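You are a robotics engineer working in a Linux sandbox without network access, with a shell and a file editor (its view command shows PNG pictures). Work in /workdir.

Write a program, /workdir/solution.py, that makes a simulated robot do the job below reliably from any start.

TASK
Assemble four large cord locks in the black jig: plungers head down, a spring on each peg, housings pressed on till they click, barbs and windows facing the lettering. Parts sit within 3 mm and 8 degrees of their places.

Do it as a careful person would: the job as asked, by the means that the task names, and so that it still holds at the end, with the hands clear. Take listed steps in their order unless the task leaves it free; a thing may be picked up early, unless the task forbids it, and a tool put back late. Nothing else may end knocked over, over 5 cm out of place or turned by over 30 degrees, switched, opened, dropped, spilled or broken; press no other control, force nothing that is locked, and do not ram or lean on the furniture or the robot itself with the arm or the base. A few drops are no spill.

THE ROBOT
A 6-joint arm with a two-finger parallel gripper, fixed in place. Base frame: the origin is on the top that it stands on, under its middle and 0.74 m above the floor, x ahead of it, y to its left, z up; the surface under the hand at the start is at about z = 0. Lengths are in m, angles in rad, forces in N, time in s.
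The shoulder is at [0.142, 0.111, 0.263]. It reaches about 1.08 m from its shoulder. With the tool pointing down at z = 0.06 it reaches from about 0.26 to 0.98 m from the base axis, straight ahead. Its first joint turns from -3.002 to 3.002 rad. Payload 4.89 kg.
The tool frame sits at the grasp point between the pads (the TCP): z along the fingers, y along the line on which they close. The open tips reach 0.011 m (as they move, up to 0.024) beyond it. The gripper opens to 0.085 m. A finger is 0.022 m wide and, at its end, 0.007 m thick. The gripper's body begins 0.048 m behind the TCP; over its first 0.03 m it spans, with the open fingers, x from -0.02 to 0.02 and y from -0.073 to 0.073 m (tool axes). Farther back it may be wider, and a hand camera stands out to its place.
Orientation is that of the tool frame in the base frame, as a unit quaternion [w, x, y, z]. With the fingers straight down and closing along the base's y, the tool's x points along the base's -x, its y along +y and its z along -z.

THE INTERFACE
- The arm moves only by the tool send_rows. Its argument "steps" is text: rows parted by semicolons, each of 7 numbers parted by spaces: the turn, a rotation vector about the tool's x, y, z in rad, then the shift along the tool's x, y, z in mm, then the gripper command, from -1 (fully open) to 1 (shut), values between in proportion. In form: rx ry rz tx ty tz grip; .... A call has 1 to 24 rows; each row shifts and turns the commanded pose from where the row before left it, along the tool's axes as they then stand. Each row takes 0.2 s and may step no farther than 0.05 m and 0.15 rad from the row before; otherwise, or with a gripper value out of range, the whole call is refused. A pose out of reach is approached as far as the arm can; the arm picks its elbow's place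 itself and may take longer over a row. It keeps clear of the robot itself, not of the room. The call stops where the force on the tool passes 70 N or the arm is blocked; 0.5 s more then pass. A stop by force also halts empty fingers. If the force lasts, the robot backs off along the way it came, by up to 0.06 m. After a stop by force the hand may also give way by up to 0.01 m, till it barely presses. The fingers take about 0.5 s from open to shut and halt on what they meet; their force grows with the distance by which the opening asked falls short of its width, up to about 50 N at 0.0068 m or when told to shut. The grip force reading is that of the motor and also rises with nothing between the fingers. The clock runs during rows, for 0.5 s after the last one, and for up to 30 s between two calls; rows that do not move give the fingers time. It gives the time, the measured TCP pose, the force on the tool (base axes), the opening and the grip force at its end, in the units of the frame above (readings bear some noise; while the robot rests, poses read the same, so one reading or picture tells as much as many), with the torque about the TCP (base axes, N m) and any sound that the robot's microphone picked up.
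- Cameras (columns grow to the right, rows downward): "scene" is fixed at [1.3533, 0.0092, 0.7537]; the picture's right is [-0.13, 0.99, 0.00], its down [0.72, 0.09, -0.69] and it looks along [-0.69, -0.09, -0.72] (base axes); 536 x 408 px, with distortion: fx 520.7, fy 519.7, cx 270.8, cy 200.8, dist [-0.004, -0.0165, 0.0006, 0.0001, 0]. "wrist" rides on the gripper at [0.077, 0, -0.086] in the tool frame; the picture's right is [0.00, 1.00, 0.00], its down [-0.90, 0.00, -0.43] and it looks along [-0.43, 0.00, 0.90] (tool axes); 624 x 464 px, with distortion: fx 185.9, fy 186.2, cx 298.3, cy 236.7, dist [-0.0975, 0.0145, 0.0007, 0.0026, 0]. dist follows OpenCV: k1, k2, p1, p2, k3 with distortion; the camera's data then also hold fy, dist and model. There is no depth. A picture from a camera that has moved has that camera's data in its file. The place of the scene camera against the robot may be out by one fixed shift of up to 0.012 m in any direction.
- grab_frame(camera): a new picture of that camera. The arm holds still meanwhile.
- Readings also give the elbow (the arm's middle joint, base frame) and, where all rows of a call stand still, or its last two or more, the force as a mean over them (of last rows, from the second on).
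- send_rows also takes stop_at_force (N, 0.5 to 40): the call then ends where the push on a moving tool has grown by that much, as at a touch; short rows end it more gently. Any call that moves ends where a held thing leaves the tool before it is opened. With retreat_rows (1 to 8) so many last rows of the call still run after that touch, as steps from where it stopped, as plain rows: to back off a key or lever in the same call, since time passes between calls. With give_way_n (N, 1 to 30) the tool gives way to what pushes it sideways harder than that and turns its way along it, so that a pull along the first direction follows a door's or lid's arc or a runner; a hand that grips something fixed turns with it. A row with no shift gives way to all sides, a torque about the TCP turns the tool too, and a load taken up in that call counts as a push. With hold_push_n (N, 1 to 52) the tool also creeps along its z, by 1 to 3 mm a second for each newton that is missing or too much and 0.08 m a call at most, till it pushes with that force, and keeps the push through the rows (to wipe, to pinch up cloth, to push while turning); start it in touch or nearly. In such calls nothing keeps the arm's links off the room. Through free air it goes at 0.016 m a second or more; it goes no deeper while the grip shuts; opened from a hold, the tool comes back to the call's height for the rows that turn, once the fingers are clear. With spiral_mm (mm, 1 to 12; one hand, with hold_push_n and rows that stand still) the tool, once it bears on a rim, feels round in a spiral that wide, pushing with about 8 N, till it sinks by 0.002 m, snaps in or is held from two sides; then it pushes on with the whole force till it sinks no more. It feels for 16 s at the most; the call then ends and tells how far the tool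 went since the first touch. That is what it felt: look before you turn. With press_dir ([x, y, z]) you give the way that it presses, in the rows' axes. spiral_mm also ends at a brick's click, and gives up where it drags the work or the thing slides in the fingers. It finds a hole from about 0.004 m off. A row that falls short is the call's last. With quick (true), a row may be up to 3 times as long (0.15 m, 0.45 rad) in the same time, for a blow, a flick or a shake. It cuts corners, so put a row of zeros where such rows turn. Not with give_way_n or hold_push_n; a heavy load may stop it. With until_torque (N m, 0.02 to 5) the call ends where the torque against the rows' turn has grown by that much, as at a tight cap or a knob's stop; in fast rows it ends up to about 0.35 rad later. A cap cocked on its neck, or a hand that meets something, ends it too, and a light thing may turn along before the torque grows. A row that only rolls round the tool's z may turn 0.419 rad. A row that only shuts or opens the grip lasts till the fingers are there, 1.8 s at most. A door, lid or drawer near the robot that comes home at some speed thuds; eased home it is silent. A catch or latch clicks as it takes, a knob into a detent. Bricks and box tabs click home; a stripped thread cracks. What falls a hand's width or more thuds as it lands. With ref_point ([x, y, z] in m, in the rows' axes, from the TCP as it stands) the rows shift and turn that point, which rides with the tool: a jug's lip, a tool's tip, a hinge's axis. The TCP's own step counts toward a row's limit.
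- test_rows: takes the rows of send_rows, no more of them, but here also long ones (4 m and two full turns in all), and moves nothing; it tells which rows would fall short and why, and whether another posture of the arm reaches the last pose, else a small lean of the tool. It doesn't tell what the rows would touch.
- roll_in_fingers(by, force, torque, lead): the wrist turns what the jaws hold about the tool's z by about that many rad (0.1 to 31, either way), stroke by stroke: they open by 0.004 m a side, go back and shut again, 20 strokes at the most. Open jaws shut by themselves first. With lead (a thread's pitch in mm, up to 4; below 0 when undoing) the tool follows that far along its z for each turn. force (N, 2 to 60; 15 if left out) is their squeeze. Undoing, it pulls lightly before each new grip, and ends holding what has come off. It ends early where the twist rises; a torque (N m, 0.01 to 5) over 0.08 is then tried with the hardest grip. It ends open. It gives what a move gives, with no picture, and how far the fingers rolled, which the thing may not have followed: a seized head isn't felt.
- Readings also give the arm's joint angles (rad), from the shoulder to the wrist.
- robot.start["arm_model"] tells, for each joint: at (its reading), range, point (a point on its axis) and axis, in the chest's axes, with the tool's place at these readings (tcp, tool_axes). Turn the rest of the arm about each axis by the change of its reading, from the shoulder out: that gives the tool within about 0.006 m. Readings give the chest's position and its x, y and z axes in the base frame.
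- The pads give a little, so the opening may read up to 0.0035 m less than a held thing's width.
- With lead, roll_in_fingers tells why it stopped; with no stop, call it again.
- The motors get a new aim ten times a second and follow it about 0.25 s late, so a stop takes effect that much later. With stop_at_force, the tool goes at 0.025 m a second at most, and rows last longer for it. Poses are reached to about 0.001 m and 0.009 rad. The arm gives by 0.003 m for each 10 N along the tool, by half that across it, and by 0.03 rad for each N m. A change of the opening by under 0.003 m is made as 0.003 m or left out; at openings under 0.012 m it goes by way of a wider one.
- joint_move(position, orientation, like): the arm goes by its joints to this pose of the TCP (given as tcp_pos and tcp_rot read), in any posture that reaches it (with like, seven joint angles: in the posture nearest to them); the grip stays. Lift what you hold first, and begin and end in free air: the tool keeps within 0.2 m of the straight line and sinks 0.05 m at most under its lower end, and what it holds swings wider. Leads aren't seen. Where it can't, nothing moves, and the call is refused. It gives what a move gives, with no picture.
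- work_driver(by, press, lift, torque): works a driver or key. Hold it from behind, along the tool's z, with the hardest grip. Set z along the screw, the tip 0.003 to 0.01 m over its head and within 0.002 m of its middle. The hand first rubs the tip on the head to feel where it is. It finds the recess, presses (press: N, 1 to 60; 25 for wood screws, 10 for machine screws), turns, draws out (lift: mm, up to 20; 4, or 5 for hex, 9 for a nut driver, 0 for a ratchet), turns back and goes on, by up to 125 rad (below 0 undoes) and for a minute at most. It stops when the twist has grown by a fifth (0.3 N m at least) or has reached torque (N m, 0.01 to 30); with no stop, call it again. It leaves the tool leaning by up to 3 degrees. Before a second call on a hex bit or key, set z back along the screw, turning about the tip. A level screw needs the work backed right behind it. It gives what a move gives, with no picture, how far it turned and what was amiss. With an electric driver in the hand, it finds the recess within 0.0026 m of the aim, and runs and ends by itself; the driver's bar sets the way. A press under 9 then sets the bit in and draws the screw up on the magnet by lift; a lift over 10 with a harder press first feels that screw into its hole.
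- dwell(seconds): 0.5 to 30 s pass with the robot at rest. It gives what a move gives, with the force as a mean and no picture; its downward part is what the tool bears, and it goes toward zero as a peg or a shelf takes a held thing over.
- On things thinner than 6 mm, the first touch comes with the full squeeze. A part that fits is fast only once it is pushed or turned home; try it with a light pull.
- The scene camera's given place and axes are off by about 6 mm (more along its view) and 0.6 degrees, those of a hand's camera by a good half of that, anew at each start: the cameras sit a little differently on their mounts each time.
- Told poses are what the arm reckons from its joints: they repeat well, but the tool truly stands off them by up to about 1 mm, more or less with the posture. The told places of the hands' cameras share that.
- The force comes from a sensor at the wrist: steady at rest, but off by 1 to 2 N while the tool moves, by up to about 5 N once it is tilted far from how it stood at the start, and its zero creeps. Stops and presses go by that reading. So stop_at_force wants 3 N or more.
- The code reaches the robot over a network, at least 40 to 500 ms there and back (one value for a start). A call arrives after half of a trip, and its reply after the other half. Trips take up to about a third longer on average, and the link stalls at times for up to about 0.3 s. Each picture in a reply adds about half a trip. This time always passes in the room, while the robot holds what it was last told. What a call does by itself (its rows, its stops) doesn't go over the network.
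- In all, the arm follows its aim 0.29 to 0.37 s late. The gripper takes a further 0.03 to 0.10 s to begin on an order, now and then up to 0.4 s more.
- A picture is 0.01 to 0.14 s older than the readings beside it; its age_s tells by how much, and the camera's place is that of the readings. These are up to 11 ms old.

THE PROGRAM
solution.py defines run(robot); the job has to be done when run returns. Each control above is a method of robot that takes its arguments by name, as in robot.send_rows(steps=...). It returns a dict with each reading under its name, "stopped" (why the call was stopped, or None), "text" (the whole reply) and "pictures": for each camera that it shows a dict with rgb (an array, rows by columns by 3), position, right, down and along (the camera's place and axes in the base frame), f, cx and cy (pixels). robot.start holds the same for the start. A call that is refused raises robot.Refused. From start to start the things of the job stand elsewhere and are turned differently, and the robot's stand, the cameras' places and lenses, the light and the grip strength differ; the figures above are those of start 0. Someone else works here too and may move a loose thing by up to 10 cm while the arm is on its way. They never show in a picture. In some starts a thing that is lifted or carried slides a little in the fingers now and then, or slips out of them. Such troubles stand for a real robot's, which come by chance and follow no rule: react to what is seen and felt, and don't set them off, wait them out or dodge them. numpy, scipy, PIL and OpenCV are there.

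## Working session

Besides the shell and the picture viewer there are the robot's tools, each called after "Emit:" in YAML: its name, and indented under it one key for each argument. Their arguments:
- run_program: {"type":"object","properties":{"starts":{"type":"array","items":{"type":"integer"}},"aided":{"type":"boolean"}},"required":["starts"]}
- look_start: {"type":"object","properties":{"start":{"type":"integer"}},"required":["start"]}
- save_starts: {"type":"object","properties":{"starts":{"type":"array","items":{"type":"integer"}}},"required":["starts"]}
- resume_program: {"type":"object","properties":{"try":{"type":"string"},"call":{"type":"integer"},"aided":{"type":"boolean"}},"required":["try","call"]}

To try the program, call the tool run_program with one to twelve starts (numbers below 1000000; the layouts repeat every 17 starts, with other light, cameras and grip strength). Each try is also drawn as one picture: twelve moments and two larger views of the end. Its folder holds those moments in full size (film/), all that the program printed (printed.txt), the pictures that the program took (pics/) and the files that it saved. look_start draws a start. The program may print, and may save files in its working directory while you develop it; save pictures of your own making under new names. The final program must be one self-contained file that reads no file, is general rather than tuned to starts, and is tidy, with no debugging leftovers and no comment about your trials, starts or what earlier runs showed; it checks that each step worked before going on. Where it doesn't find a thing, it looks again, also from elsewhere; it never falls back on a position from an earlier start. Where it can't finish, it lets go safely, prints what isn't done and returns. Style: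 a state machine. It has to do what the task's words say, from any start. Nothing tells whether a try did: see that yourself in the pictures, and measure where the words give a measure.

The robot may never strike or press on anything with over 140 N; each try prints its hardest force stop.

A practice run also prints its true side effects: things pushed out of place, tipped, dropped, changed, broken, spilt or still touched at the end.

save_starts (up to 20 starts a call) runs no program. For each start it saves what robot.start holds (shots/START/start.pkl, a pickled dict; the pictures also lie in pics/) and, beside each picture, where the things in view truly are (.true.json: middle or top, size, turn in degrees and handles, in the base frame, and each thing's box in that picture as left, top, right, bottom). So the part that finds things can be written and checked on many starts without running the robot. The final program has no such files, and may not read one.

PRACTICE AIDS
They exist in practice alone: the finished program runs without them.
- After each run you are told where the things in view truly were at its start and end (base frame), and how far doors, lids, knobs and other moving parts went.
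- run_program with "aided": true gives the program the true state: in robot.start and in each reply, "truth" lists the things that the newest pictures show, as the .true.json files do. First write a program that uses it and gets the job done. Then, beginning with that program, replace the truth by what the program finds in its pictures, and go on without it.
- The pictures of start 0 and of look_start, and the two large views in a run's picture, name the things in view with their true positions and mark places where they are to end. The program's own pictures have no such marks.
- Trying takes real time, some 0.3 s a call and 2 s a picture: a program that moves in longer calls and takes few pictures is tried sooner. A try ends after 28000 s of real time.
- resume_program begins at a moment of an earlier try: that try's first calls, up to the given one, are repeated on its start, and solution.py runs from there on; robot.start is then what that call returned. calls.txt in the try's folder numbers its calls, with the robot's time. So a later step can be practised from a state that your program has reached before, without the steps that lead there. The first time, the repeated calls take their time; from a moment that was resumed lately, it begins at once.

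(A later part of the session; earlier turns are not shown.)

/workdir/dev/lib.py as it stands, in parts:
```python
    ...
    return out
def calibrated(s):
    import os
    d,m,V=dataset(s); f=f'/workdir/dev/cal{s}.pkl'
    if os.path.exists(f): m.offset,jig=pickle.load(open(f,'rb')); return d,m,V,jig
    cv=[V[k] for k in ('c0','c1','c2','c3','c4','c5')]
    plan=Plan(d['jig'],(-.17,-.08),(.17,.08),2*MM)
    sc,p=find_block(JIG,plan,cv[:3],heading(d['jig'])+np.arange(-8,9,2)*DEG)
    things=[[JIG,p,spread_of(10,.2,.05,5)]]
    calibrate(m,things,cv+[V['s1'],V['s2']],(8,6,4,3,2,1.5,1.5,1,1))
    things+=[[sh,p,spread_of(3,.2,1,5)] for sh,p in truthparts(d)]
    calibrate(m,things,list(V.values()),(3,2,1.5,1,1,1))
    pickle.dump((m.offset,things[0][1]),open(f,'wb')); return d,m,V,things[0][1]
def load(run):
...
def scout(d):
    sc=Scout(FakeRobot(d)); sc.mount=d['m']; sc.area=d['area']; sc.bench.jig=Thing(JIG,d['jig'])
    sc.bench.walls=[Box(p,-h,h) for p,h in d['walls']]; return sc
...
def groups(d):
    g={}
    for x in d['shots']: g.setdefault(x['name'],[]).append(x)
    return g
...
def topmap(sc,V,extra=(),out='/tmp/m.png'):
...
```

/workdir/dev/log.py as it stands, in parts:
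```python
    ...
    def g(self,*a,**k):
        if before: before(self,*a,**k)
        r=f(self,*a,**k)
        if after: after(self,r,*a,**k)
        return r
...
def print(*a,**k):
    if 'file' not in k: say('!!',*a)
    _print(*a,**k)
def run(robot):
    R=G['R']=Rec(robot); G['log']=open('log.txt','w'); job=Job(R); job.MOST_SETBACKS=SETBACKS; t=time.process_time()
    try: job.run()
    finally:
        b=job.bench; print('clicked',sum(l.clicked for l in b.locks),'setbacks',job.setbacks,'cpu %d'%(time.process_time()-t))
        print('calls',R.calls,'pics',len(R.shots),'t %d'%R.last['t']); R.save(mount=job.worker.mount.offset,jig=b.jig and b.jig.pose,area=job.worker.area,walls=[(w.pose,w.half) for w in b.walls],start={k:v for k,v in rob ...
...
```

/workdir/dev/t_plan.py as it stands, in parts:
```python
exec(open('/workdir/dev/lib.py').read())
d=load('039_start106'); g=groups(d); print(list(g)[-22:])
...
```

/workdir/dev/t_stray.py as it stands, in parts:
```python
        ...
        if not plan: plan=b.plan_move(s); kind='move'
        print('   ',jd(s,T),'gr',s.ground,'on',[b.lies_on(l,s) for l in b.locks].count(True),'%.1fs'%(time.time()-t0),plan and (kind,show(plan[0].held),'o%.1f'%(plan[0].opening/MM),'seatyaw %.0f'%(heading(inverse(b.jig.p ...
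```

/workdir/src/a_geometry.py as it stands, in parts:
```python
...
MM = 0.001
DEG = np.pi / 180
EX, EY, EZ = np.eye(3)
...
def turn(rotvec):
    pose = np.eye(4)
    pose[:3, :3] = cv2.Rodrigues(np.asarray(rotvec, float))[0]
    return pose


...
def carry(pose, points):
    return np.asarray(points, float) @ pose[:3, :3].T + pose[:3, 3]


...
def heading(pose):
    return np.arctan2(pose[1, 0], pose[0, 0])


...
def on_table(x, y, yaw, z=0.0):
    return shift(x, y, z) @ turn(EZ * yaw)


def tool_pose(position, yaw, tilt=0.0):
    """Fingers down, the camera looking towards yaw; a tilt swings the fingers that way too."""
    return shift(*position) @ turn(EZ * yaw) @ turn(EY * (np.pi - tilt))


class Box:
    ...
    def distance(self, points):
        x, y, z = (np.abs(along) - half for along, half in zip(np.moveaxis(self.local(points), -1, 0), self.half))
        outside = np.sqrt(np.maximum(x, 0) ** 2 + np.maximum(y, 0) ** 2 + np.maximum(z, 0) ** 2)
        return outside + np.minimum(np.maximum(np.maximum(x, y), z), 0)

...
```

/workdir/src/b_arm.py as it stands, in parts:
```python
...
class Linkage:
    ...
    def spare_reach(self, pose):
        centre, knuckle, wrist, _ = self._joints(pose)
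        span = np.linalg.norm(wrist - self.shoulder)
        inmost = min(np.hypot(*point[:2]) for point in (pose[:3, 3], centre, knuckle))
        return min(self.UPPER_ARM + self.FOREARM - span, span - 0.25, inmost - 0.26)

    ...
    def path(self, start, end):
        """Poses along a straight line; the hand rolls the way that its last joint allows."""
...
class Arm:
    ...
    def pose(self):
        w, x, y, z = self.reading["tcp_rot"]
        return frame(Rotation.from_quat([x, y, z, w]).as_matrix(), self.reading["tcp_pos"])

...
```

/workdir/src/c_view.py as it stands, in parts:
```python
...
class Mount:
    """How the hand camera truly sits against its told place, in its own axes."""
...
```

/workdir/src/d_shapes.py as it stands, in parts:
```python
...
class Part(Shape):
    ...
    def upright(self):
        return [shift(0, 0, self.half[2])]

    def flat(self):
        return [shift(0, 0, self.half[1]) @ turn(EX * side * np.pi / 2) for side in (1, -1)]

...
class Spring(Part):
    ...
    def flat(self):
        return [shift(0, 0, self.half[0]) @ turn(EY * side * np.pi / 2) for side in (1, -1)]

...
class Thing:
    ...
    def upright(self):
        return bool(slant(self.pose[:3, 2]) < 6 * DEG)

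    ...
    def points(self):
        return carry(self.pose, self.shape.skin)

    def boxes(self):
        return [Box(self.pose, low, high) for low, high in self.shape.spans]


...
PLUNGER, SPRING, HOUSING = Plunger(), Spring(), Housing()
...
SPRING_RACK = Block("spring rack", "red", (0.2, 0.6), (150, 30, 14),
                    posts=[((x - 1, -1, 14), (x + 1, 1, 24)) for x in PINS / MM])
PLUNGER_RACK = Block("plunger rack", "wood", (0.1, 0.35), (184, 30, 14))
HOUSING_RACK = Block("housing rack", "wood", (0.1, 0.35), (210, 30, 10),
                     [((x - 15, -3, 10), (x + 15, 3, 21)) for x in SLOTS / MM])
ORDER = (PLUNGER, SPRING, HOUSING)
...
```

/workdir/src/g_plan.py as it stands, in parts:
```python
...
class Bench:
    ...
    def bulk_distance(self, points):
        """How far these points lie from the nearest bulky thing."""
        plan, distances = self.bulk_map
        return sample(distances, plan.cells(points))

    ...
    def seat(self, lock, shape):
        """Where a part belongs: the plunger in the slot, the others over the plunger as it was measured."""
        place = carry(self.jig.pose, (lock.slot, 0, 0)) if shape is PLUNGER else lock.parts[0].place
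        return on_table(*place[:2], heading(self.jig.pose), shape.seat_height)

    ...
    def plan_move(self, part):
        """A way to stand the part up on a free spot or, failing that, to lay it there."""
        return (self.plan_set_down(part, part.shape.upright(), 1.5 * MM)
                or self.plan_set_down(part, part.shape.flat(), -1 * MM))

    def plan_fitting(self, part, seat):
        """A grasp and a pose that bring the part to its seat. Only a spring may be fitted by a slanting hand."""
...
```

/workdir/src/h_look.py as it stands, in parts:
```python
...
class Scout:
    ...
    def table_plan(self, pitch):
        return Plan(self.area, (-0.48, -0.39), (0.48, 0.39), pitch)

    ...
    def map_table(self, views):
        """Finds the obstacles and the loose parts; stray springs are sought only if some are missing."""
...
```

View /tmp/m.png

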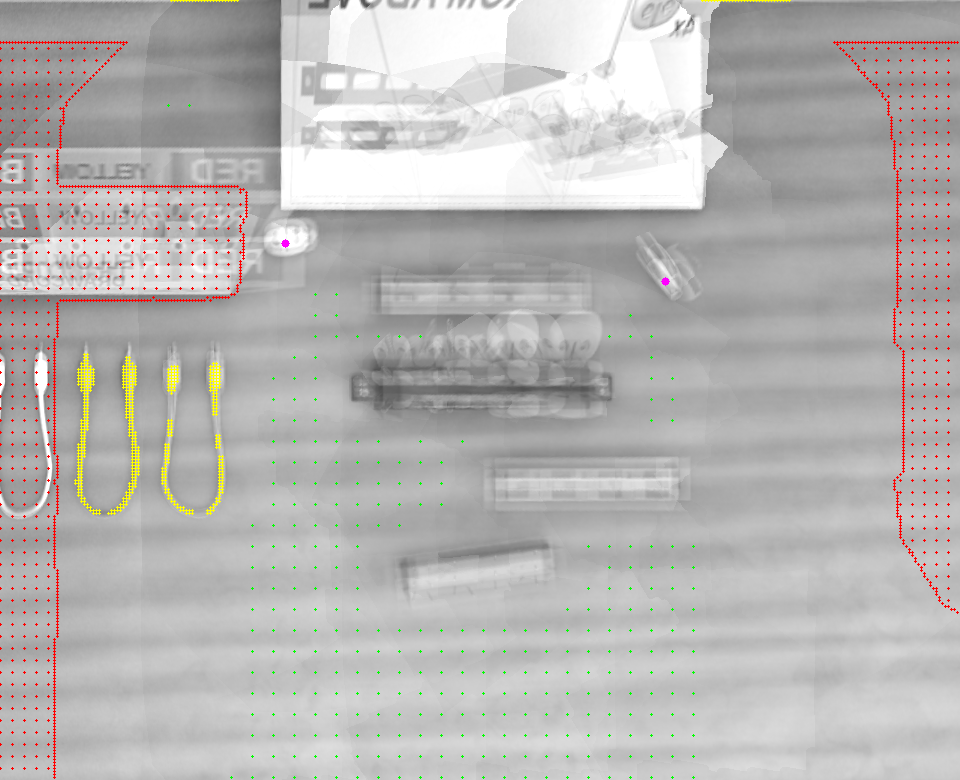

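```bash
cd /workdir
for s in 107; do grep -B7 -A9 '!!' runs/039_start$s/log.txt | cut -c1-210 | sed 's/no truth//' | grep -v "== recover\|== survey"; done
```

```text
  88  198    there True 0.82 [-0.02 -0.23  0.01]
 106  231 seated plunger True [-0.5 -0.4 0.2 | 0.1 0.1 -1.9] 0.70 lead 3.0 
 117  254 insp plunger [819.7 -0.3 10.6 | 65.4 0.0 0.0] 0.78 lead 3.0 gr 0 
 117  254 == fit 2 plunger
 117  254 pick w6.5 o18.5 tilt 0 camz 0.00 held [0.0 0.0 27.5 | 0.0 0.0 180.0] under 13.9
 121  264    there True 0.81 [0.16 0.24 0.01]
 127  280    STOP stopped in row 5: the held thing left the tool; the commanded pose is now the measured one [] w 0.0 None
 127  280 !! fit: the part has slipped from the fingers
 157  324 [('s', 0.9, 530, -57), ('s', 0.9, 568, -54), ('s', 0.9, 606, -52), ('s', 0.9, 644, -49), ('h', 0.83, 558, -189), ('h', 0.75, 469, -19), ('h', 0.78, 730, -92), ('h', 0.78, 675, 11), ('p', 0.77, 682, -1
 157  324 == clear 2 plunger
 163  350 insp plunger [681.9 -153.4 25.1 | -9.6 0.0 90.0] 0.80 lead 0.0 gr 22 
 163  350 == move 2 plunger
 163  350 pick w31.6 o43.6 tilt 0 camz 0.00 held [13.7 0.0 21.0 | 90.0 0.0 -90.0] under 23.1
 166  362    there True 0.79 [-0.17 -0.06  0.01]
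 169  370    feel left 2.6 under 22.0 xy [ 0.03 -0.25] F [ 0.4 -0.3  0.9] 
 176  387    feel left 5.2 under 1.6 xy [ 0.03 -0.  ] F [ 0.9 -0.1  0.8] 
 194  413 seated plunger False [-0.3 -5.7 -6.1 | -0.3 0.8 4.6] 0.22 lead 0.0 
 194  413 == take_off 2 plunger
 194  413 !! take_off: the plunger does not sit as it should
 220  454 [('s', 0.9, 530, -57), ('s', 0.9, 568, -55), ('s', 0.9, 606, -52), ('s', 0.9, 644, -49), ('h', 0.83, 558, -189), ('h', 0.75, 469, -19), ('h', 0.79, 730, -92), ('p', 0.68, 769, 27), ('h', 0.78, 675, 11
 226  476 insp plunger [768.7 27.2 3.1 | 20.1 0.0 90.0] 0.76 lead 0.0 gr 0 
 226  476 == move 2 plunger
 226  476 pick w31.6 o43.6 tilt 55 camz 0.82 held [-6.6 -0.0 24.7 | 90.0 0.0 -145.0] under 0.5
 229  484    there True 0.85 [-0.33  0.38  0.01]
 232  492    feel left 2.7 under 0.2 xy [-0.2  -0.08] F [-1.3  0.1  2.4] 
 239  510    feel left 5.7 under 2.5 xy [ 0.72 -0.17] F [ 0.4 -1.4  1. ] 
--
 372  751 pick w4.3 o16.3 tilt 0 camz 0.00 held [0.0 0.0 25.2 | 180.0 0.0 180.0] under 24.0
 381  775    feel left 2.6 under 40.7 xy [-0.49 -0.11] F [-0.6 -0.2  1.5] 
 389  788    feel left 3.9 under 47.4 xy [ 0.48 -0.11] F [ 0.3 -0.1  1.8] 
 391  790 seated spring True [0.0 0.0 0.0 | 180.0 0.0 0.0] 0.00 lead 3.0 
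 398  799 insp spring [645.6 -48.4 23.0 | 94.5 0.0 0.0] 0.90 lead 3.0 gr 14 
 398  799 == fit 3 spring
 398  799 pick w4.3 o16.3 tilt 0 camz 0.00 held [0.0 0.0 25.2 | 180.0 0.0 180.0] under 24.0
 408  820 !! fit: the spring is not in the fingers as it should be
 431  854 [('s', 0.9, 646, -48), ('h', 0.78, 675, 11), ('h', 0.83, 558, -189), ('h', 0.76, 469, -19), ('h', 0.8, 730, -92)]
 438  875 insp spring [645.7 -48.4 23.0 | 94.5 0.0 0.0] 0.90 lead 3.0 gr 14 
 438  875 == fit 3 spring
 438  875 pick w4.3 o16.3 tilt 0 camz 0.00 held [0.0 0.0 25.2 | 180.0 0.0 180.0] under 24.0
 451  904    feel left 12.8 under 51.1 xy [ 0.34 -0.  ] F [ 0.3 -0.3  1.6] 
 457  914    feel left 12.1 under 50.4 xy [-0.46 -0.1 ] F [ 0.3 -0.2  1. ] 
 468  934    feel left 3.8 under 47.3 xy [0.32 0.2 ] F [ 0.5 -0.5  1.4] 
 470  936 seated spring True [0.0 0.0 0.0 | 180.0 0.0 0.0] 0.00 lead 3.0 
 482  960 insp housing [558.3 -188.5 7.1 | -159.5 0.0 90.0] 0.90 lead 2.0 gr 0 
 482  960 == move 0 housing
 482  960 pick w43.2 o51.2 tilt 35 camz -0.57 held [5.0 0.0 19.0 | -90.0 0.0 -125.0] under 1.2
 486  972    there True 0.89 [-0.28  0.38 -0.01]
 492  984    feel left 2.3 under -0.2 xy [ 0.01 -0.71] F [ 0.5 -0.8  0.5] 
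 500  998    STOP stopped in row 13: the held thing left the tool; the commanded pose is now the measured one [] w 0.0 thud
 500  998 !! move: the part has slipped from the fingers
 523 1033 [('h', 0.74, 469, -19), ('h', 0.78, 675, 11), ('h', 0.79, 730, -92), ('h', 0.57, 372, -155)]
 529 1051 insp housing [729.9 -92.5 7.1 | 31.1 0.0 90.0] 0.88 lead 1.7 gr 0 
 529 1051 == move 0 housing
 529 1051 pick w40.4 o52.4 tilt 0 camz 0.00 held [0.0 0.0 16.2 | 54.0 0.0 -90.0] under 1.1
 532 1062    there True 0.91 [-0.26  0.56 -0.01]
 535 1070    feel left 2.3 under -0.1 xy [0.05 0.41] F [ 0.1 -0.3  1.3] 
 541 1087    feel left 4.7 under 0.4 xy [ 0.02 -0.2 ] F [ 0.5 -0.9  1.3] 
--
 825 1670    feel left 2.6 under 0.1 xy [0.1  0.06] F [-0.3  0.2  0.9] 
 833 1690    feel left 5.7 under 1.0 xy [ 0.24 -0.32] F [ 0.6 -1.4  0.8] 
 844 1708 insp housing [537.4 -204.6 13.8 | 39.9 0.0 0.0] 0.86 lead 2.8 gr 0 
 844 1708 == fit 3 housing
 844 1708 pick w13.7 o25.7 tilt 0 camz 0.00 held [0.0 0.0 18.1 | 0.0 0.0 180.0] under 7.8
 848 1717    there True 0.87 [-0.05  0.41  0.01]
 855 1733    STOP stopped in row 16: the held thing left the tool; the commanded pose is now the measured one [] w 0.0 None
 855 1733 !! fit: the part has slipped from the fingers
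 878 1767 [('h', 0.77, 580, -176)]
 885 1789 insp housing [579.8 -176.0 13.8 | 108.0 0.0 0.0] 0.82 lead 2.8 gr 0 
 885 1789 == move 3 housing
 885 1789 pick w43.2 o55.2 tilt 0 camz 0.00 held [0.0 0.0 17.5 | 90.0 0.0 180.0] under 9.3
 888 1797    there True 0.83 [-0.08 -0.21  0.03]
 899 1823    feel left 2.9 under 7.7 xy [ 0.57 -0.31] F [ 0.4 -0.6  1.3] 
 909 1838 insp housing [516.6 -183.2 13.9 | 79.5 0.0 0.0] 0.86 lead 2.9 gr 0 
--
 919 1861    feel left 13.2 under 44.2 xy [-0.04 -0.  ] F [-0.1 -0.4  0.5] 
 924 1872    feel left 8.9 under 39.9 xy [ 0.26 -0.6 ] F [ 0.6 -0.2  2.4] 
 927 1879    feel left 16.3 under 47.3 xy [-0.54  0.3 ] F [-0.2 -0.1  1.7] 
 929 1886    feel left 8.5 under 39.5 xy [-0.64  0.2 ] F [-0.4  0.4  2.6] 
 931 1892    feel left 8.5 under 39.5 xy [-0.54 -0.7 ] F [-0.6 -0.6  2.2] 
 937 1904    feel left 14.8 under 45.8 xy [ 1.16 -0.2 ] F [ 1.  -0.2  1.5] 
 939 1908    feel left 18.6 under 49.6 xy [-0.04  0.2 ] F [ 0.1 -0.2  1.6] 
 939 1908 !! fit: the housing does not go in
 944 1921    feel left 12.0 under 15.9 xy [ 0.54 -0.3 ] F [ 0.3 -0.5  1.5] 
 972 1964 [('h', 0.7, 707, 27)]
 982 1992 seated housing False [0.5 -0.8 -1.9 | -179.6 0.2 -2.4] 0.19 lead 0.6 
 982 1992 == take_off 3 housing
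 982 1992 !! take_off: the housing does not sit as it should
1008 2032 [('h', 0.69, 706, 27)]
1014 2056    feel left 3.4 under 46.9 xy [-0.08 -0.3 ] F [ 0.4 -0.1  1.7] 
1016 2058 seated spring True [0.0 0.0 0.0 | 180.0 0.0 0.0] 0.00 lead 0.6 
1023 2069 insp housing [706.5 26.4 13.9 | -179.9 0.0 0.0] 0.84 lead 2.8 gr 0 
1023 2069 == fit 3 housing
1023 2069 pick w13.7 o25.7 tilt 0 camz 0.00 held [0.0 0.0 18.1 | 0.0 0.0 180.0] under 7.9
1026 2074    there True 0.82 [-0.28 -0.17  0.01]
--
1062 2141 seated housing True [0.1 0.5 -1.2 | -0.2 0.2 0.2] 0.83 lead 2.8 
1062 2141 == review 3 housing
1068 2149 seated housing True [0.1 0.6 -1.1 | -0.3 -0.1 0.2] 0.80 lead 2.5 
1074 2156 seated housing True [0.1 0.5 -1.1 | -0.2 -0.0 -0.3] 0.82 lead 2.8 
1080 2164 seated housing True [0.2 1.1 -1.2 | -0.0 0.2 0.3] 0.82 lead 2.8 
1086 2172 seated housing True [0.0 0.5 -1.1 | -0.3 0.2 -0.1] 0.82 lead 2.8 
1086 2172 == finish 3 housing
1090 2177 !! clicked 4 setbacks 7 cpu 171
1090 2177 !! calls 1090 pics 262 t 2176
```

```bash
cd /workdir && for s in 100 101 105; do echo "#### $s"; grep -B4 -A7 '!! [a-z_]*:' runs/039_start$s/log.txt | cut -c1-190 | sed 's/no truth//; s/; the commanded.*one//' | grep -v "== recover\|== survey"; done
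```

```text
#### 100
 182  434 == fit 3 plunger
 182  434 pick w6.5 o18.5 tilt 0 camz 0.00 held [0.0 0.0 27.5 | 0.0 0.0 180.0] under 14.0
 186  457    there True 0.81 [ 0.38 -0.19  0.01]
 190  466    STOP stopped in row 3: the held thing left the tool
 190  466 !! fit: the plunger is not in the fingers as it should be
 213  502 [('s', 0.9, 558, -187), ('s', 0.9, 521, -184), ('s', 0.9, 483, -181), ('s', 0.9, 445, -177), ('h', 0.89, 849, -208), ('h', 0.89, 498, -265), ('h', 0.81, 617, -60), ('p', 0.77, 665,
 220  538 insp plunger [664.8 -164.2 3.1 | -110.3 0.0 90.0] 0.84 lead 0.0 gr 0 
 220  538 == move 3 plunger
 220  538 pick w31.6 o43.6 tilt 0 camz -0.00 held [-2.0 0.0 21.0 | -90.0 0.0 -90.0] under 1.1
 224  560    there True 0.70 [-0.11 -0.11 -0.01]
--
 425  964    feel left 2.4 under 40.4 xy [ 0.05 -0.33] F [ 1.5 -0.3  1. ] 
 433  977    feel left 3.3 under 46.8 xy [ 0.51 -0.13] F [0.9 0.3 1. ] 
 435  979 seated spring True [0.0 0.0 0.0 | 180.0 0.0 0.0] 0.00 lead 2.9 
 447 1001 insp NONE for housing [498.3 -265.4 6.6 | 25.9 -0.2 90.1] 0.89
 447 1001 !! inspect: the housing is not where it was seen
 466 1034 [('h', 0.8, 477, -338), ('h', 0.87, 850, -208), ('h', 0.82, 617, -60), ('h', 0.86, 561, -97)]
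 472 1055 insp housing [849.5 -208.0 7.1 | -29.2 0.0 90.0] 0.90 lead 2.5 gr 0 
 472 1055 == move 0 housing
 472 1055 pick w43.2 o55.2 tilt 35 camz -0.57 held [5.0 0.0 18.5 | -90.0 0.0 -125.0] under 0.8
 476 1066    there True 0.87 [-0.22 -0.57 -0.01]
--
 785 1722 == fit 3 housing
 785 1722 pick w13.7 o25.7 tilt 0 camz 0.00 held [0.0 0.0 18.1 | 0.0 0.0 180.0] under 8.2
 789 1731    there True 0.91 [-0.01  0.37  0.01]
 794 1745    STOP stopped in row 21: the held thing left the tool
 794 1745 !! fit: the part has slipped from the fingers
 817 1780 [('h', 0.79, 537, -179)]
 824 1803 insp housing [537.5 -179.3 27.9 | 113.0 0.0 0.0] 0.80 lead 2.9 gr 14 
 824 1803 == move 3 housing
 824 1803 pick w43.2 o55.2 tilt 0 camz 0.00 held [0.0 0.0 16.0 | 90.0 0.0 180.0] under 21.9
 828 1812    there True 0.91 [-0.01  0.16  0.02]
#### 101
 411  840 pick w43.2 o55.2 tilt 55 camz 0.82 held [-6.5 -0.0 17.5 | 90.0 0.0 -145.0] under 0.8
 415  850    there True 0.93 [ 0.01  0.19 -0.01]
 418  858    feel left 2.4 under -0.0 xy [ 0.37 -0.07] F [-2.9 -1.8  0.9] 
 423  867    STOP stopped in row 13: the held thing left the tool
 423  867 !! move: the part has slipped from the fingers
 446  903 [('h', 0.87, 789, -148), ('h', 0.69, 555, -137), ('h', 0.73, 548, -164)]
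 452  927 insp housing [788.7 -148.0 7.1 | -5.0 0.0 90.0] 0.91 lead 1.3 gr 0 
 452  927 == move 1 housing
 452  927 pick w43.2 o55.2 tilt 0 camz 0.00 held [0.0 0.0 16.0 | 90.0 0.0 -90.0] under 1.1
 455  934    there True 0.93 [ 0.21  0.21 -0.02]
--
 553 1129 == move 2 housing
 553 1129 pick w43.2 o55.2 tilt 55 camz 0.82 held [3.0 0.0 18.5 | -90.0 -0.0 55.2] under 0.5
 556 1138    there True 0.86 [ 0.27 -0.17  0.01]
 558 1144    feel left 10.2 under 11.8 xy [ 0.31 -0.92] F [-1.7 -0.9  3.8] 
 558 1144 !! move: something is in the way of the fingers
 578 1177 [('h', 0.69, 555, -136), ('h', 0.77, 548, -164)]
 588 1206 insp housing [555.2 -136.5 7.1 | 178.7 0.0 90.0] 0.71 lead 2.4 gr 0 
 588 1206 == move 2 housing
 588 1206 pick w43.2 o55.2 tilt 45 camz 0.71 held [-5.0 0.0 18.5 | 90.0 0.0 -135.0] under 0.4
 591 1217    there True 0.93 [-0.1   0.05 -0.01]
#### 105
 391  855 == move 1 housing
 391  855 pick w42.6 o48.1 tilt 10 camz 0.00 held [6.5 0.0 17.5 | 75.1 10.2 -56.4] under 2.1
 394  866    there True 0.94 [-0.13  0.06  0.01]
 396  873    feel left 5.9 under 8.3 xy [1.08 0.64] F [ 0.5 -0.3  2.5] 
 396  873 !! move: something is in the way of the fingers
 416  907 [('h', 0.8, 785, -284), ('h', 0.75, 882, -166), ('h', 0.81, 906, -202)]
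 422  933 insp housing [785.1 -284.5 7.1 | -63.8 0.0 90.0] 0.89 lead 2.4 gr 0 
 422  933 == move 1 housing
 422  933 pick w27.8 o39.8 tilt 0 camz -0.00 held [0.0 0.0 17.3 | -180.0 0.0 -90.0] under 1.1
 425  942    there True 0.90 [ 0.22 -0.23 -0.03]
--
 475 1062 == fit 1 housing
 475 1062 pick w13.7 o25.7 tilt 0 camz 0.00 held [0.0 0.0 18.1 | 0.0 0.0 180.0] under 8.1
 479 1072    there True 0.91 [-0.17 -0.26  0.  ]
 485 1085    STOP stopped in row 9: the held thing left the tool
 485 1085 !! fit: the part has slipped from the fingers
 508 1124 [('h', 0.86, 484, -214), ('h', 0.76, 882, -165), ('h', 0.82, 906, -202)]
 516 1154 insp housing [484.6 -214.3 7.1 | 50.0 0.0 90.0] 0.92 lead 1.7 gr 0 
 516 1154 == move 1 housing
 516 1154 pick w27.8 o39.8 tilt 0 camz -0.00 held [0.0 0.0 17.3 | 0.0 0.0 -90.0] under 1.1
 520 1169    there True 0.92 [-0.03  0.14 -0.03]
--
 655 1462 pick w43.2 o55.2 tilt 55 camz 0.82 held [-6.5 0.0 17.5 | -90.0 0.0 145.0] under 0.8
 659 1472    there True 0.83 [-0.04 -1.13 -0.03]
 666 1487    feel left 1.4 under -1.2 xy [-0.17 -0.64] F [0.9 4.  2.2] 
 672 1497    STOP stopped in row 5: the held thing left the tool
 672 1497 !! move: the part has slipped from the fingers
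 696 1540 [('h', 0.84, 906, -202), ('h', 0.8, 816, 58)]
 709 1588 insp housing [905.9 -202.6 11.4 | 115.9 -0.6 125.6] 0.81 lead 2.5 gr 0 
 709 1588 == move 2 housing
 709 1588 pick w43.2 o55.2 tilt 1 camz -0.00 held [6.5 0.0 17.5 | 90.0 -0.0 -54.4] under 6.5
 712 1594    there True 0.87 [0.4  0.17 0.01]
```

```bash
cd /workdir && for s in 102 103 104 108; do echo "#### $s"; grep -B2 -A6 '!! [a-z_]*:' runs/039_start$s/log.txt | cut -c1-170 | sed 's/no truth//; s/; the commanded.*one//' | grep -v "== recover\|== survey"; done; grep -c "straighten" runs/039*/log.txt; grep -c " pick " runs/039*/log.txt
```

```text
#### 102
 170  343    there True 0.86 [0.26 0.15 0.01]
 175  353    STOP stopped in row 9: the held thing left the tool
 175  353 !! fit: the part has slipped from the fingers
 198  387 [('s', 0.9, 554, -80), ('s', 0.9, 592, -78), ('s', 0.9, 630, -77), ('s', 0.9, 668, -76), ('h', 0.81, 771, 43), ('h', 0.77, 696, 0), ('h', 0.77, 512, -13), ('h',
 205  412 insp plunger [845.7 6.6 10.9 | -58.4 0.0 0.0] 0.73 lead 2.1 gr 0 
 205  412 == fit 3 plunger
 205  412 pick w6.5 o18.5 tilt 0 camz 0.00 held [0.0 0.0 27.5 | 0.0 0.0 180.0] under 14.1
 209  425    there True 0.78 [-0.01  0.16  0.  ]
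 218  443    STOP stopped in row 15: the held thing left the tool
 218  443 !! fit: the part has slipped from the fingers
 241  475 [('s', 0.9, 554, -80), ('s', 0.9, 592, -78), ('s', 0.9, 630, -77), ('h', 0.82, 771, 43), ('h', 0.78, 512, -13), ('h', 0.77, 696, 0), ('h', 0.87, 1023, -171), ('
 248  503 insp plunger [710.3 -69.7 3.1 | 153.5 0.0 90.0] 0.80 lead 0.0 gr 0 
 248  503 == move 3 plunger
 248  503 pick w21.5 o33.5 tilt 0 camz 0.00 held [13.0 -0.1 21.9 | 0.0 0.0 -90.0] under 1.1
#### 103
 261  571 pick w4.3 o16.3 tilt 0 camz 0.00 held [0.0 0.0 25.2 | 180.0 0.0 180.0] under 24.0
 269  593    STOP stopped in row 21: the held thing left the tool
 269  593 !! fit: the part has slipped from the fingers
 301  652 [('s', 0.9, 664, 0), ('h', 0.85, 524, -266), ('h', 0.75, 506, -119), ('h', 0.85, 583, -182), ('h', 0.83, 886, -159)]
 311  686 seated spring False [0.0 0.0 0.0 | 180.0 0.0 0.0] 0.00 lead 2.7 
 311  686 == take_off 2 spring
 311  686 !! take_off: the spring does not sit as it should
 340  742 [('s', 0.9, 664, 0), ('h', 0.76, 506, -119), ('h', 0.85, 524, -266), ('h', 0.82, 886, -159), ('h', 0.85, 583, -182), ('s', 0.58, 816, -193), ('s', 0.5, 721, -16
 346  767 seated plunger True [0.5 -0.3 0.0 | 0.2 0.3 -2.8] 0.69 lead 3.0 
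 352  774 insp spring [663.7 0.5 23.0 | -104.4 0.0 0.0] 0.90 lead 3.0 gr 14 
 352  774 == fit 2 spring
--
 658 1463    there True 0.87 [-0.06 -0.01  0.01]
 664 1479    STOP stopped in row 21: the held thing left the tool
 664 1479 !! fit: the part has slipped from the fingers
 689 1526 [('h', 0.74, 506, -119), ('h', 0.79, 844, -129)]
 696 1550 insp housing [844.2 -129.1 14.5 | 98.6 -27.7 86.3] 0.84 lead 1.5 gr 0 
 696 1550 == move 2 housing
 696 1550 pick w27.8 o33.3 tilt 12 camz 0.21 held [5.0 0.0 17.3 | 0.0 15.8 -90.0] under 4.1
#### 104
  52  122    there True 0.85 [-0.34  0.38  0.01]
  57  133    STOP stopped in row 10: the held thing left the tool
  57  133 !! fit: the part has slipped from the fingers
  80  167 [('s', 0.9, 528, -110), ('s', 0.9, 566, -110), ('s', 0.9, 604, -111), ('s', 0.9, 642, -111), ('h', 0.85, 716, -25), ('p', 0.77, 834, -339), ('h', 0.83, 602, -14
  87  197 insp plunger [834.2 -338.4 3.1 | -97.8 0.0 90.0] 0.85 lead 0.0 gr 0 
  87  197 == move 0 plunger
  87  197 pick w21.5 o33.5 tilt 0 camz -0.00 held [-13.0 0.1 21.9 | -180.0 0.0 -90.0] under 1.1
--
 287  572 pick w4.3 o16.3 tilt 0 camz 0.00 held [0.0 0.0 25.2 | 180.0 0.0 180.0] under 24.0
 296  593    STOP stopped in row 16: the held thing left the tool
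 296  593 !! fit: the part has slipped from the fingers
 326  637 [('s', 0.9, 604, -111), ('s', 0.9, 642, -112), ('h', 0.82, 602, -145), ('h', 0.86, 716, -25), ('h', 0.85, 589, -51), ('h', 0.83, 745, -157)]
 334  670 seated spring False [0.0 0.0 0.0 | 180.0 0.0 0.0] 0.00 lead 3.0 
 334  670 == take_off 1 spring
 334  670 !! take_off: the spring does not sit as it should
 361  711 [('s', 0.9, 604, -111), ('s', 0.9, 642, -112), ('h', 0.82, 602, -145), ('h', 0.84, 716, -25), ('h', 0.83, 589, -51), ('h', 0.83, 745, -157), ('s', 0.68, 688, -1
 367  733 seated plunger True [0.1 0.7 0.1 | -0.1 0.1 1.0] 0.77 lead 2.4 
 373  740 insp spring [604.1 -110.9 23.0 | 89.2 0.0 0.0] 0.90 lead 2.4 gr 14 
 373  740 == fit 1 spring
#### 108
 513 1059    there True 0.91 [-0.14  0.37  0.  ]
 522 1079    STOP stopped in row 21: the held thing left the tool
 522 1079 !! fit: the part has slipped from the fingers
 545 1113 [('h', 0.79, 683, -132), ('h', 0.81, 518, -313), ('h', 0.86, 654, -237)]
 552 1134 insp housing [654.2 -236.5 13.8 | 146.1 0.0 0.0] 0.81 lead 2.7 gr 0 
 552 1134 == fit 1 housing
 552 1134 pick w13.7 o21.7 tilt 0 camz 0.00 held [0.0 0.0 18.1 | 0.0 0.0 180.0] under 7.8
runs/039_start100/log.txt:0
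runs/039_start101/log.txt:0
runs/039_start102/log.txt:0
runs/039_start103/log.txt:0
runs/039_start104/log.txt:0
runs/039_start105/log.txt:0
runs/039_start106/log.txt:0
runs/039_start107/log.txt:0
runs/039_start108/log.txt:0
runs/039_start100/log.txt:24
runs/039_start101/log.txt:22
runs/039_start102/log.txt:21
runs/039_start103/log.txt:23
runs/039_start104/log.txt:22
runs/039_start105/log.txt:25
runs/039_start106/log.txt:23
runs/039_start107/log.txt:26
runs/039_start108/log.txt:22
```

```bash
cd /workdir && nproc && free -g | head -2 && cat > dev/t_mc.py <<'E'
import os; os.environ['OMP_NUM_THREADS']=os.environ['OPENBLAS_NUM_THREADS']='1'
exec(open('/workdir/dev/lib.py').read())
from multiprocessing import Pool
cv2.setNumThreads(1)
N=int(sys.argv[1])
def bench_of(run):
    f='/tmp/bench_%s.pkl'%run
    d=load(run); sc=scout(d); b=sc.bench; g=groups(d)
    k=[k for k in g if k.startswith('calibrate')][0]; V=[x['view'] for x in g[k]][:-7]
    sc.map_table(V); b.loose=[]
    return sc,V
def work(run):
    sc,V=bench_of(run); b=sc.bench; rng=np.random.default_rng(int(run[-3:])); out=[]
    front=np.sign((b.jig.place-b.walls[0].pose[:3,3])@b.jig.pose[:3,1]) if b.walls else 1
    while len(out)<N:
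        shape=[PLUNGER,HOUSING,HOUSING,SPRING][rng.integers(4)]
        for l in b.locks:
            l.parts=[]
            for s in ORDER[:ORDER.index(shape)]: l.parts.append(Thing(s,b.seat(l,s)))
        rests=shape.upright()+shape.flat()+([shape.upright()[0]@turn(EX*np.pi)] if shape is HOUSING else [])
        i=rng.integers(len(rests))
        xy=carry(b.jig.pose,(rng.uniform(-.27,.27),front*rng.uniform(-.2,.2),0))
        p=Thing(shape,on_table(*xy[:2],rng.uniform(-np.pi,np.pi))@rests[i],.8,.8)
        P=p.points()
        if any(w.distance(P).min()<0 for w in b.walls) or any(x.distance(P).min()<0 for x in b.boxes()) or b.bulk_distance(P).min()<3*MM: continue
        if cKDTree(b.clutter[:,:2]).query(P[:,:2])[0].min()<2*MM: continue
        b.loose=[p]; t=time.process_time(); pose=p.pose.copy()
        how='fit' if b.plan_fitting(p,b.seat(b.locks[1],shape)) else None
        if not how:
            pl=b.plan_move(p); how=pl and ('up' if Thing(shape,pl[1]).upright else 'move')
        if not how and hasattr(b,'plan_drag'): how=b.plan_drag(p) and 'drag'
        near=dict(wall=min(w.distance(P).min() for w in b.walls),bulk=b.bulk_distance(P).min(),block=min(x.distance(P).min() for x in b.boxes()),clut=cKDTree(b.clutter[:,:2]).query(P[:,:2])[0].min(),reach=b.linkage.spare_reach(tool_pose(p.place+EZ*.02,0)))
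        out.append((run,shape.name,i,pose,how,time.process_time()-t,near))
    return out
if __name__=='__main__':
    R=sum(Pool(4).map(work,sys.argv[2:],1),[]); pickle.dump(R,open('/tmp/mc.pkl','wb'))
    from collections import Counter
    for key in sorted({(r[1],r[2]) for r in R}): print(key,dict(Counter(r[4] for r in R if (r[1],r[2])==key)),'t max %.1f'%max(r[5] for r in R if (r[1],r[2])==key))
    for r in R:
        if not r[4]: print(r[0][-3:],r[1],r[2],np.round(r[3][:2,3]/MM).astype(int),'yaw %.0f'%(heading(r[3])/DEG),{k:round(v/MM) for k,v in r[6].items() if v<.08})
E
time python dev/t_mc.py 60 039_start10{0,2,3,4,5,6,7,8}
```

```text
2
               total        used        free      shared  buff/cache   available
Mem:               3           0           3           0           0           3
Still running in the background as job /tmp/bash_jobs.1000/c1dd583d94fc (pid 8986).
```

```bash
ps aux --sort=-%mem | head -8 | cut -c1-160; free -m; dmesg 2>/dev/null | tail -3
```

```text
USER       PID %CPU %MEM    VSZ   RSS TTY      STAT START   TIME COMMAND
root         1  0.4  0.3  66928 14024 ?        S<Ll 00:22   2:57 /process_api --firecracker-init --addr 0.0.0.0:2024 --max-ws-buffer-size 32768 --block-local-co
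               total        used        free      shared  buff/cache   available
Mem:            3984        2918        1117          13         144        1066
Swap:              0           0           0
```

```bash
cd /workdir && kill -- -$(cat /tmp/bash_jobs.1000/c1dd583d94fc/pid); python - <<'E'
s=open('dev/t_mc.py').read()
a=s.index('def bench_of'); b=s.index('def work')
s=s[:a]+'''def bench_of(run):
    f='/workdir/dev/bench_%s.pkl'%run
    if not os.path.exists(f):
        d=load(run); sc=scout(d); b=sc.bench; g=groups(d)
        k=[k for k in g if k.startswith('calibrate')][0]; V=[x['view'] for x in g[k]][:-7]
        sc.map_table(V)
        pickle.dump(dict(d={k:d[k] for k in('start','area','jig','walls')},clutter=b.clutter,spots=b.spots,bulk=b.bulk_map[1],racks=[(r.shape.name,r.pose) for r in b.racks]),open(f,'wb'))
    c=pickle.load(open(f,'rb')); c['d']['m']=Mount(); sc=scout(c['d']); b=sc.bench
    b.clutter,b.spots,b.bulk_map=c['clutter'],c['spots'],(sc.table_plan(3*MM),c['bulk'])
    b.racks=[Thing({x.name:x for x in(SPRING_RACK,PLUNGER_RACK,HOUSING_RACK)}[n],p) for n,p in c['racks']]
    return sc,None
'''+s[b:]
s=s.replace("Pool(4).map","Pool(2,maxtasksperchild=1).map")
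open('dev/t_mc.py','w').write(s)
E
time timeout 550 python dev/t_mc.py 4 039_start10{0,2,3,4,5,6,7,8}
```

```text
('housing', np.int64(0)) {'fit': 1, 'up': 2} t max 3.6
('housing', np.int64(1)) {'move': 2, 'up': 5} t max 1.4
('housing', np.int64(2)) {'move': 2, None: 1, 'up': 1} t max 8.1
('housing', np.int64(3)) {'move': 4, None: 1} t max 2.0
('plunger', np.int64(2)) {'move': 5, 'up': 1} t max 1.4
('spring', np.int64(0)) {'fit': 3} t max 0.4
('spring', np.int64(1)) {'fit': 1} t max 0.3
('spring', np.int64(2)) {'fit': 2, 'move': 1} t max 2.3
104 housing 2 [ 507 -350] yaw -163 {'wall': 5, 'bulk': 10, 'clut': 26}
106 housing 3 [ 951 -396] yaw -13 {'wall': 21, 'bulk': 32, 'reach': -49}
real	1m20.941s
user	2m19.567s
sys	0m4.240s
```

```bash
cd /workdir && time timeout 570 python dev/t_mc.py 60 039_start10{0,2,3,4,5,6,7,8}
```

```text
('housing', np.int64(0)) {'up': 13, 'fit': 48, None: 1} t max 8.4
('housing', np.int64(1)) {'up': 29, 'move': 33, None: 1} t max 4.7
('housing', np.int64(2)) {'move': 27, 'up': 26, None: 1} t max 9.0
('housing', np.int64(3)) {'move': 46, None: 18} t max 26.2
('plunger', np.int64(0)) {'fit': 25, 'up': 8, 'move': 1} t max 12.3
('plunger', np.int64(1)) {'move': 18, 'up': 22, None: 1} t max 2.5
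('plunger', np.int64(2)) {'move': 27, 'up': 13, None: 1} t max 2.6
('spring', np.int64(0)) {'fit': 46, None: 1} t max 39.5
('spring', np.int64(1)) {'fit': 29, 'move': 8, None: 3} t max 4.0
('spring', np.int64(2)) {'move': 13, 'fit': 21} t max 4.8
100 housing 3 [ 731 -288] yaw 166 {'block': 14}
100 housing 3 [ 504 -208] yaw 8 {'block': 1}
100 spring 1 [ 748 -372] yaw -156 {'wall': 9, 'bulk': 14, 'block': 16}
100 spring 1 [ 784 -385] yaw 150 {'wall': 0, 'bulk': 4, 'block': 35}
102 housing 3 [ 548 -255] yaw 116 {'wall': 8, 'bulk': 32, 'clut': 25}
103 housing 3 [ 980 -326] yaw 96 {'wall': 22, 'bulk': 24, 'reach': -50}
103 housing 3 [ 944 -134] yaw 142 {'block': 2, 'reach': 33}
103 plunger 1 [1007 -349] yaw 4 {'wall': 6, 'bulk': 17, 'reach': -83}
103 housing 3 [ 661 -232] yaw -139 {'block': 1}
103 housing 3 [ 713 -232] yaw 36 {'block': 2}
104 housing 2 [ 507 -350] yaw -163 {'wall': 5, 'bulk': 10, 'clut': 26}
104 housing 3 [ 832 -238] yaw 105 {'block': 11}
104 spring 1 [ 736 -229] yaw 44 {'block': 8}
104 housing 3 [ 548 -348] yaw 92 {'wall': 6, 'bulk': 6, 'block': 53, 'clut': 79}
104 housing 1 [ 940 -350] yaw -39 {'wall': 3, 'bulk': 20, 'clut': 78, 'reach': -20}
105 housing 3 [ 799 -283] yaw -83 {'wall': 26, 'bulk': 20, 'block': 31}
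105 housing 3 [ 924 -288] yaw 146 {'wall': 27, 'bulk': 27, 'block': 39, 'clut': 79, 'reach': 16}
105 housing 3 [ 712 -304] yaw 131 {'wall': 9, 'bulk': 4, 'block': 62}
106 housing 3 [ 951 -396] yaw -13 {'wall': 21, 'bulk': 32, 'reach': -49}
106 housing 3 [ 917 -164] yaw 111 {'block': 5, 'reach': 55}
106 housing 0 [ 955 -416] yaw -81 {'wall': 9, 'bulk': 29, 'reach': -60}
107 housing 3 [ 738 -272] yaw -131 {'wall': 23, 'bulk': 16, 'block': 3}
107 spring 0 [ 621 -123] yaw 112 {'block': 1}
107 plunger 2 [ 596 -292] yaw 122 {'wall': 0, 'bulk': 5, 'block': 24}
107 housing 3 [ 536 -294] yaw 139 {'wall': 1, 'bulk': 57, 'block': 67, 'clut': 53}
107 housing 3 [944 -79] yaw 104 {'block': 15, 'reach': 40}
108 housing 3 [ 417 -352] yaw -140 {'bulk': 25, 'block': 79, 'clut': 19}
real	6m14.611s
user	11m30.684s
sys	0m0.277s
```

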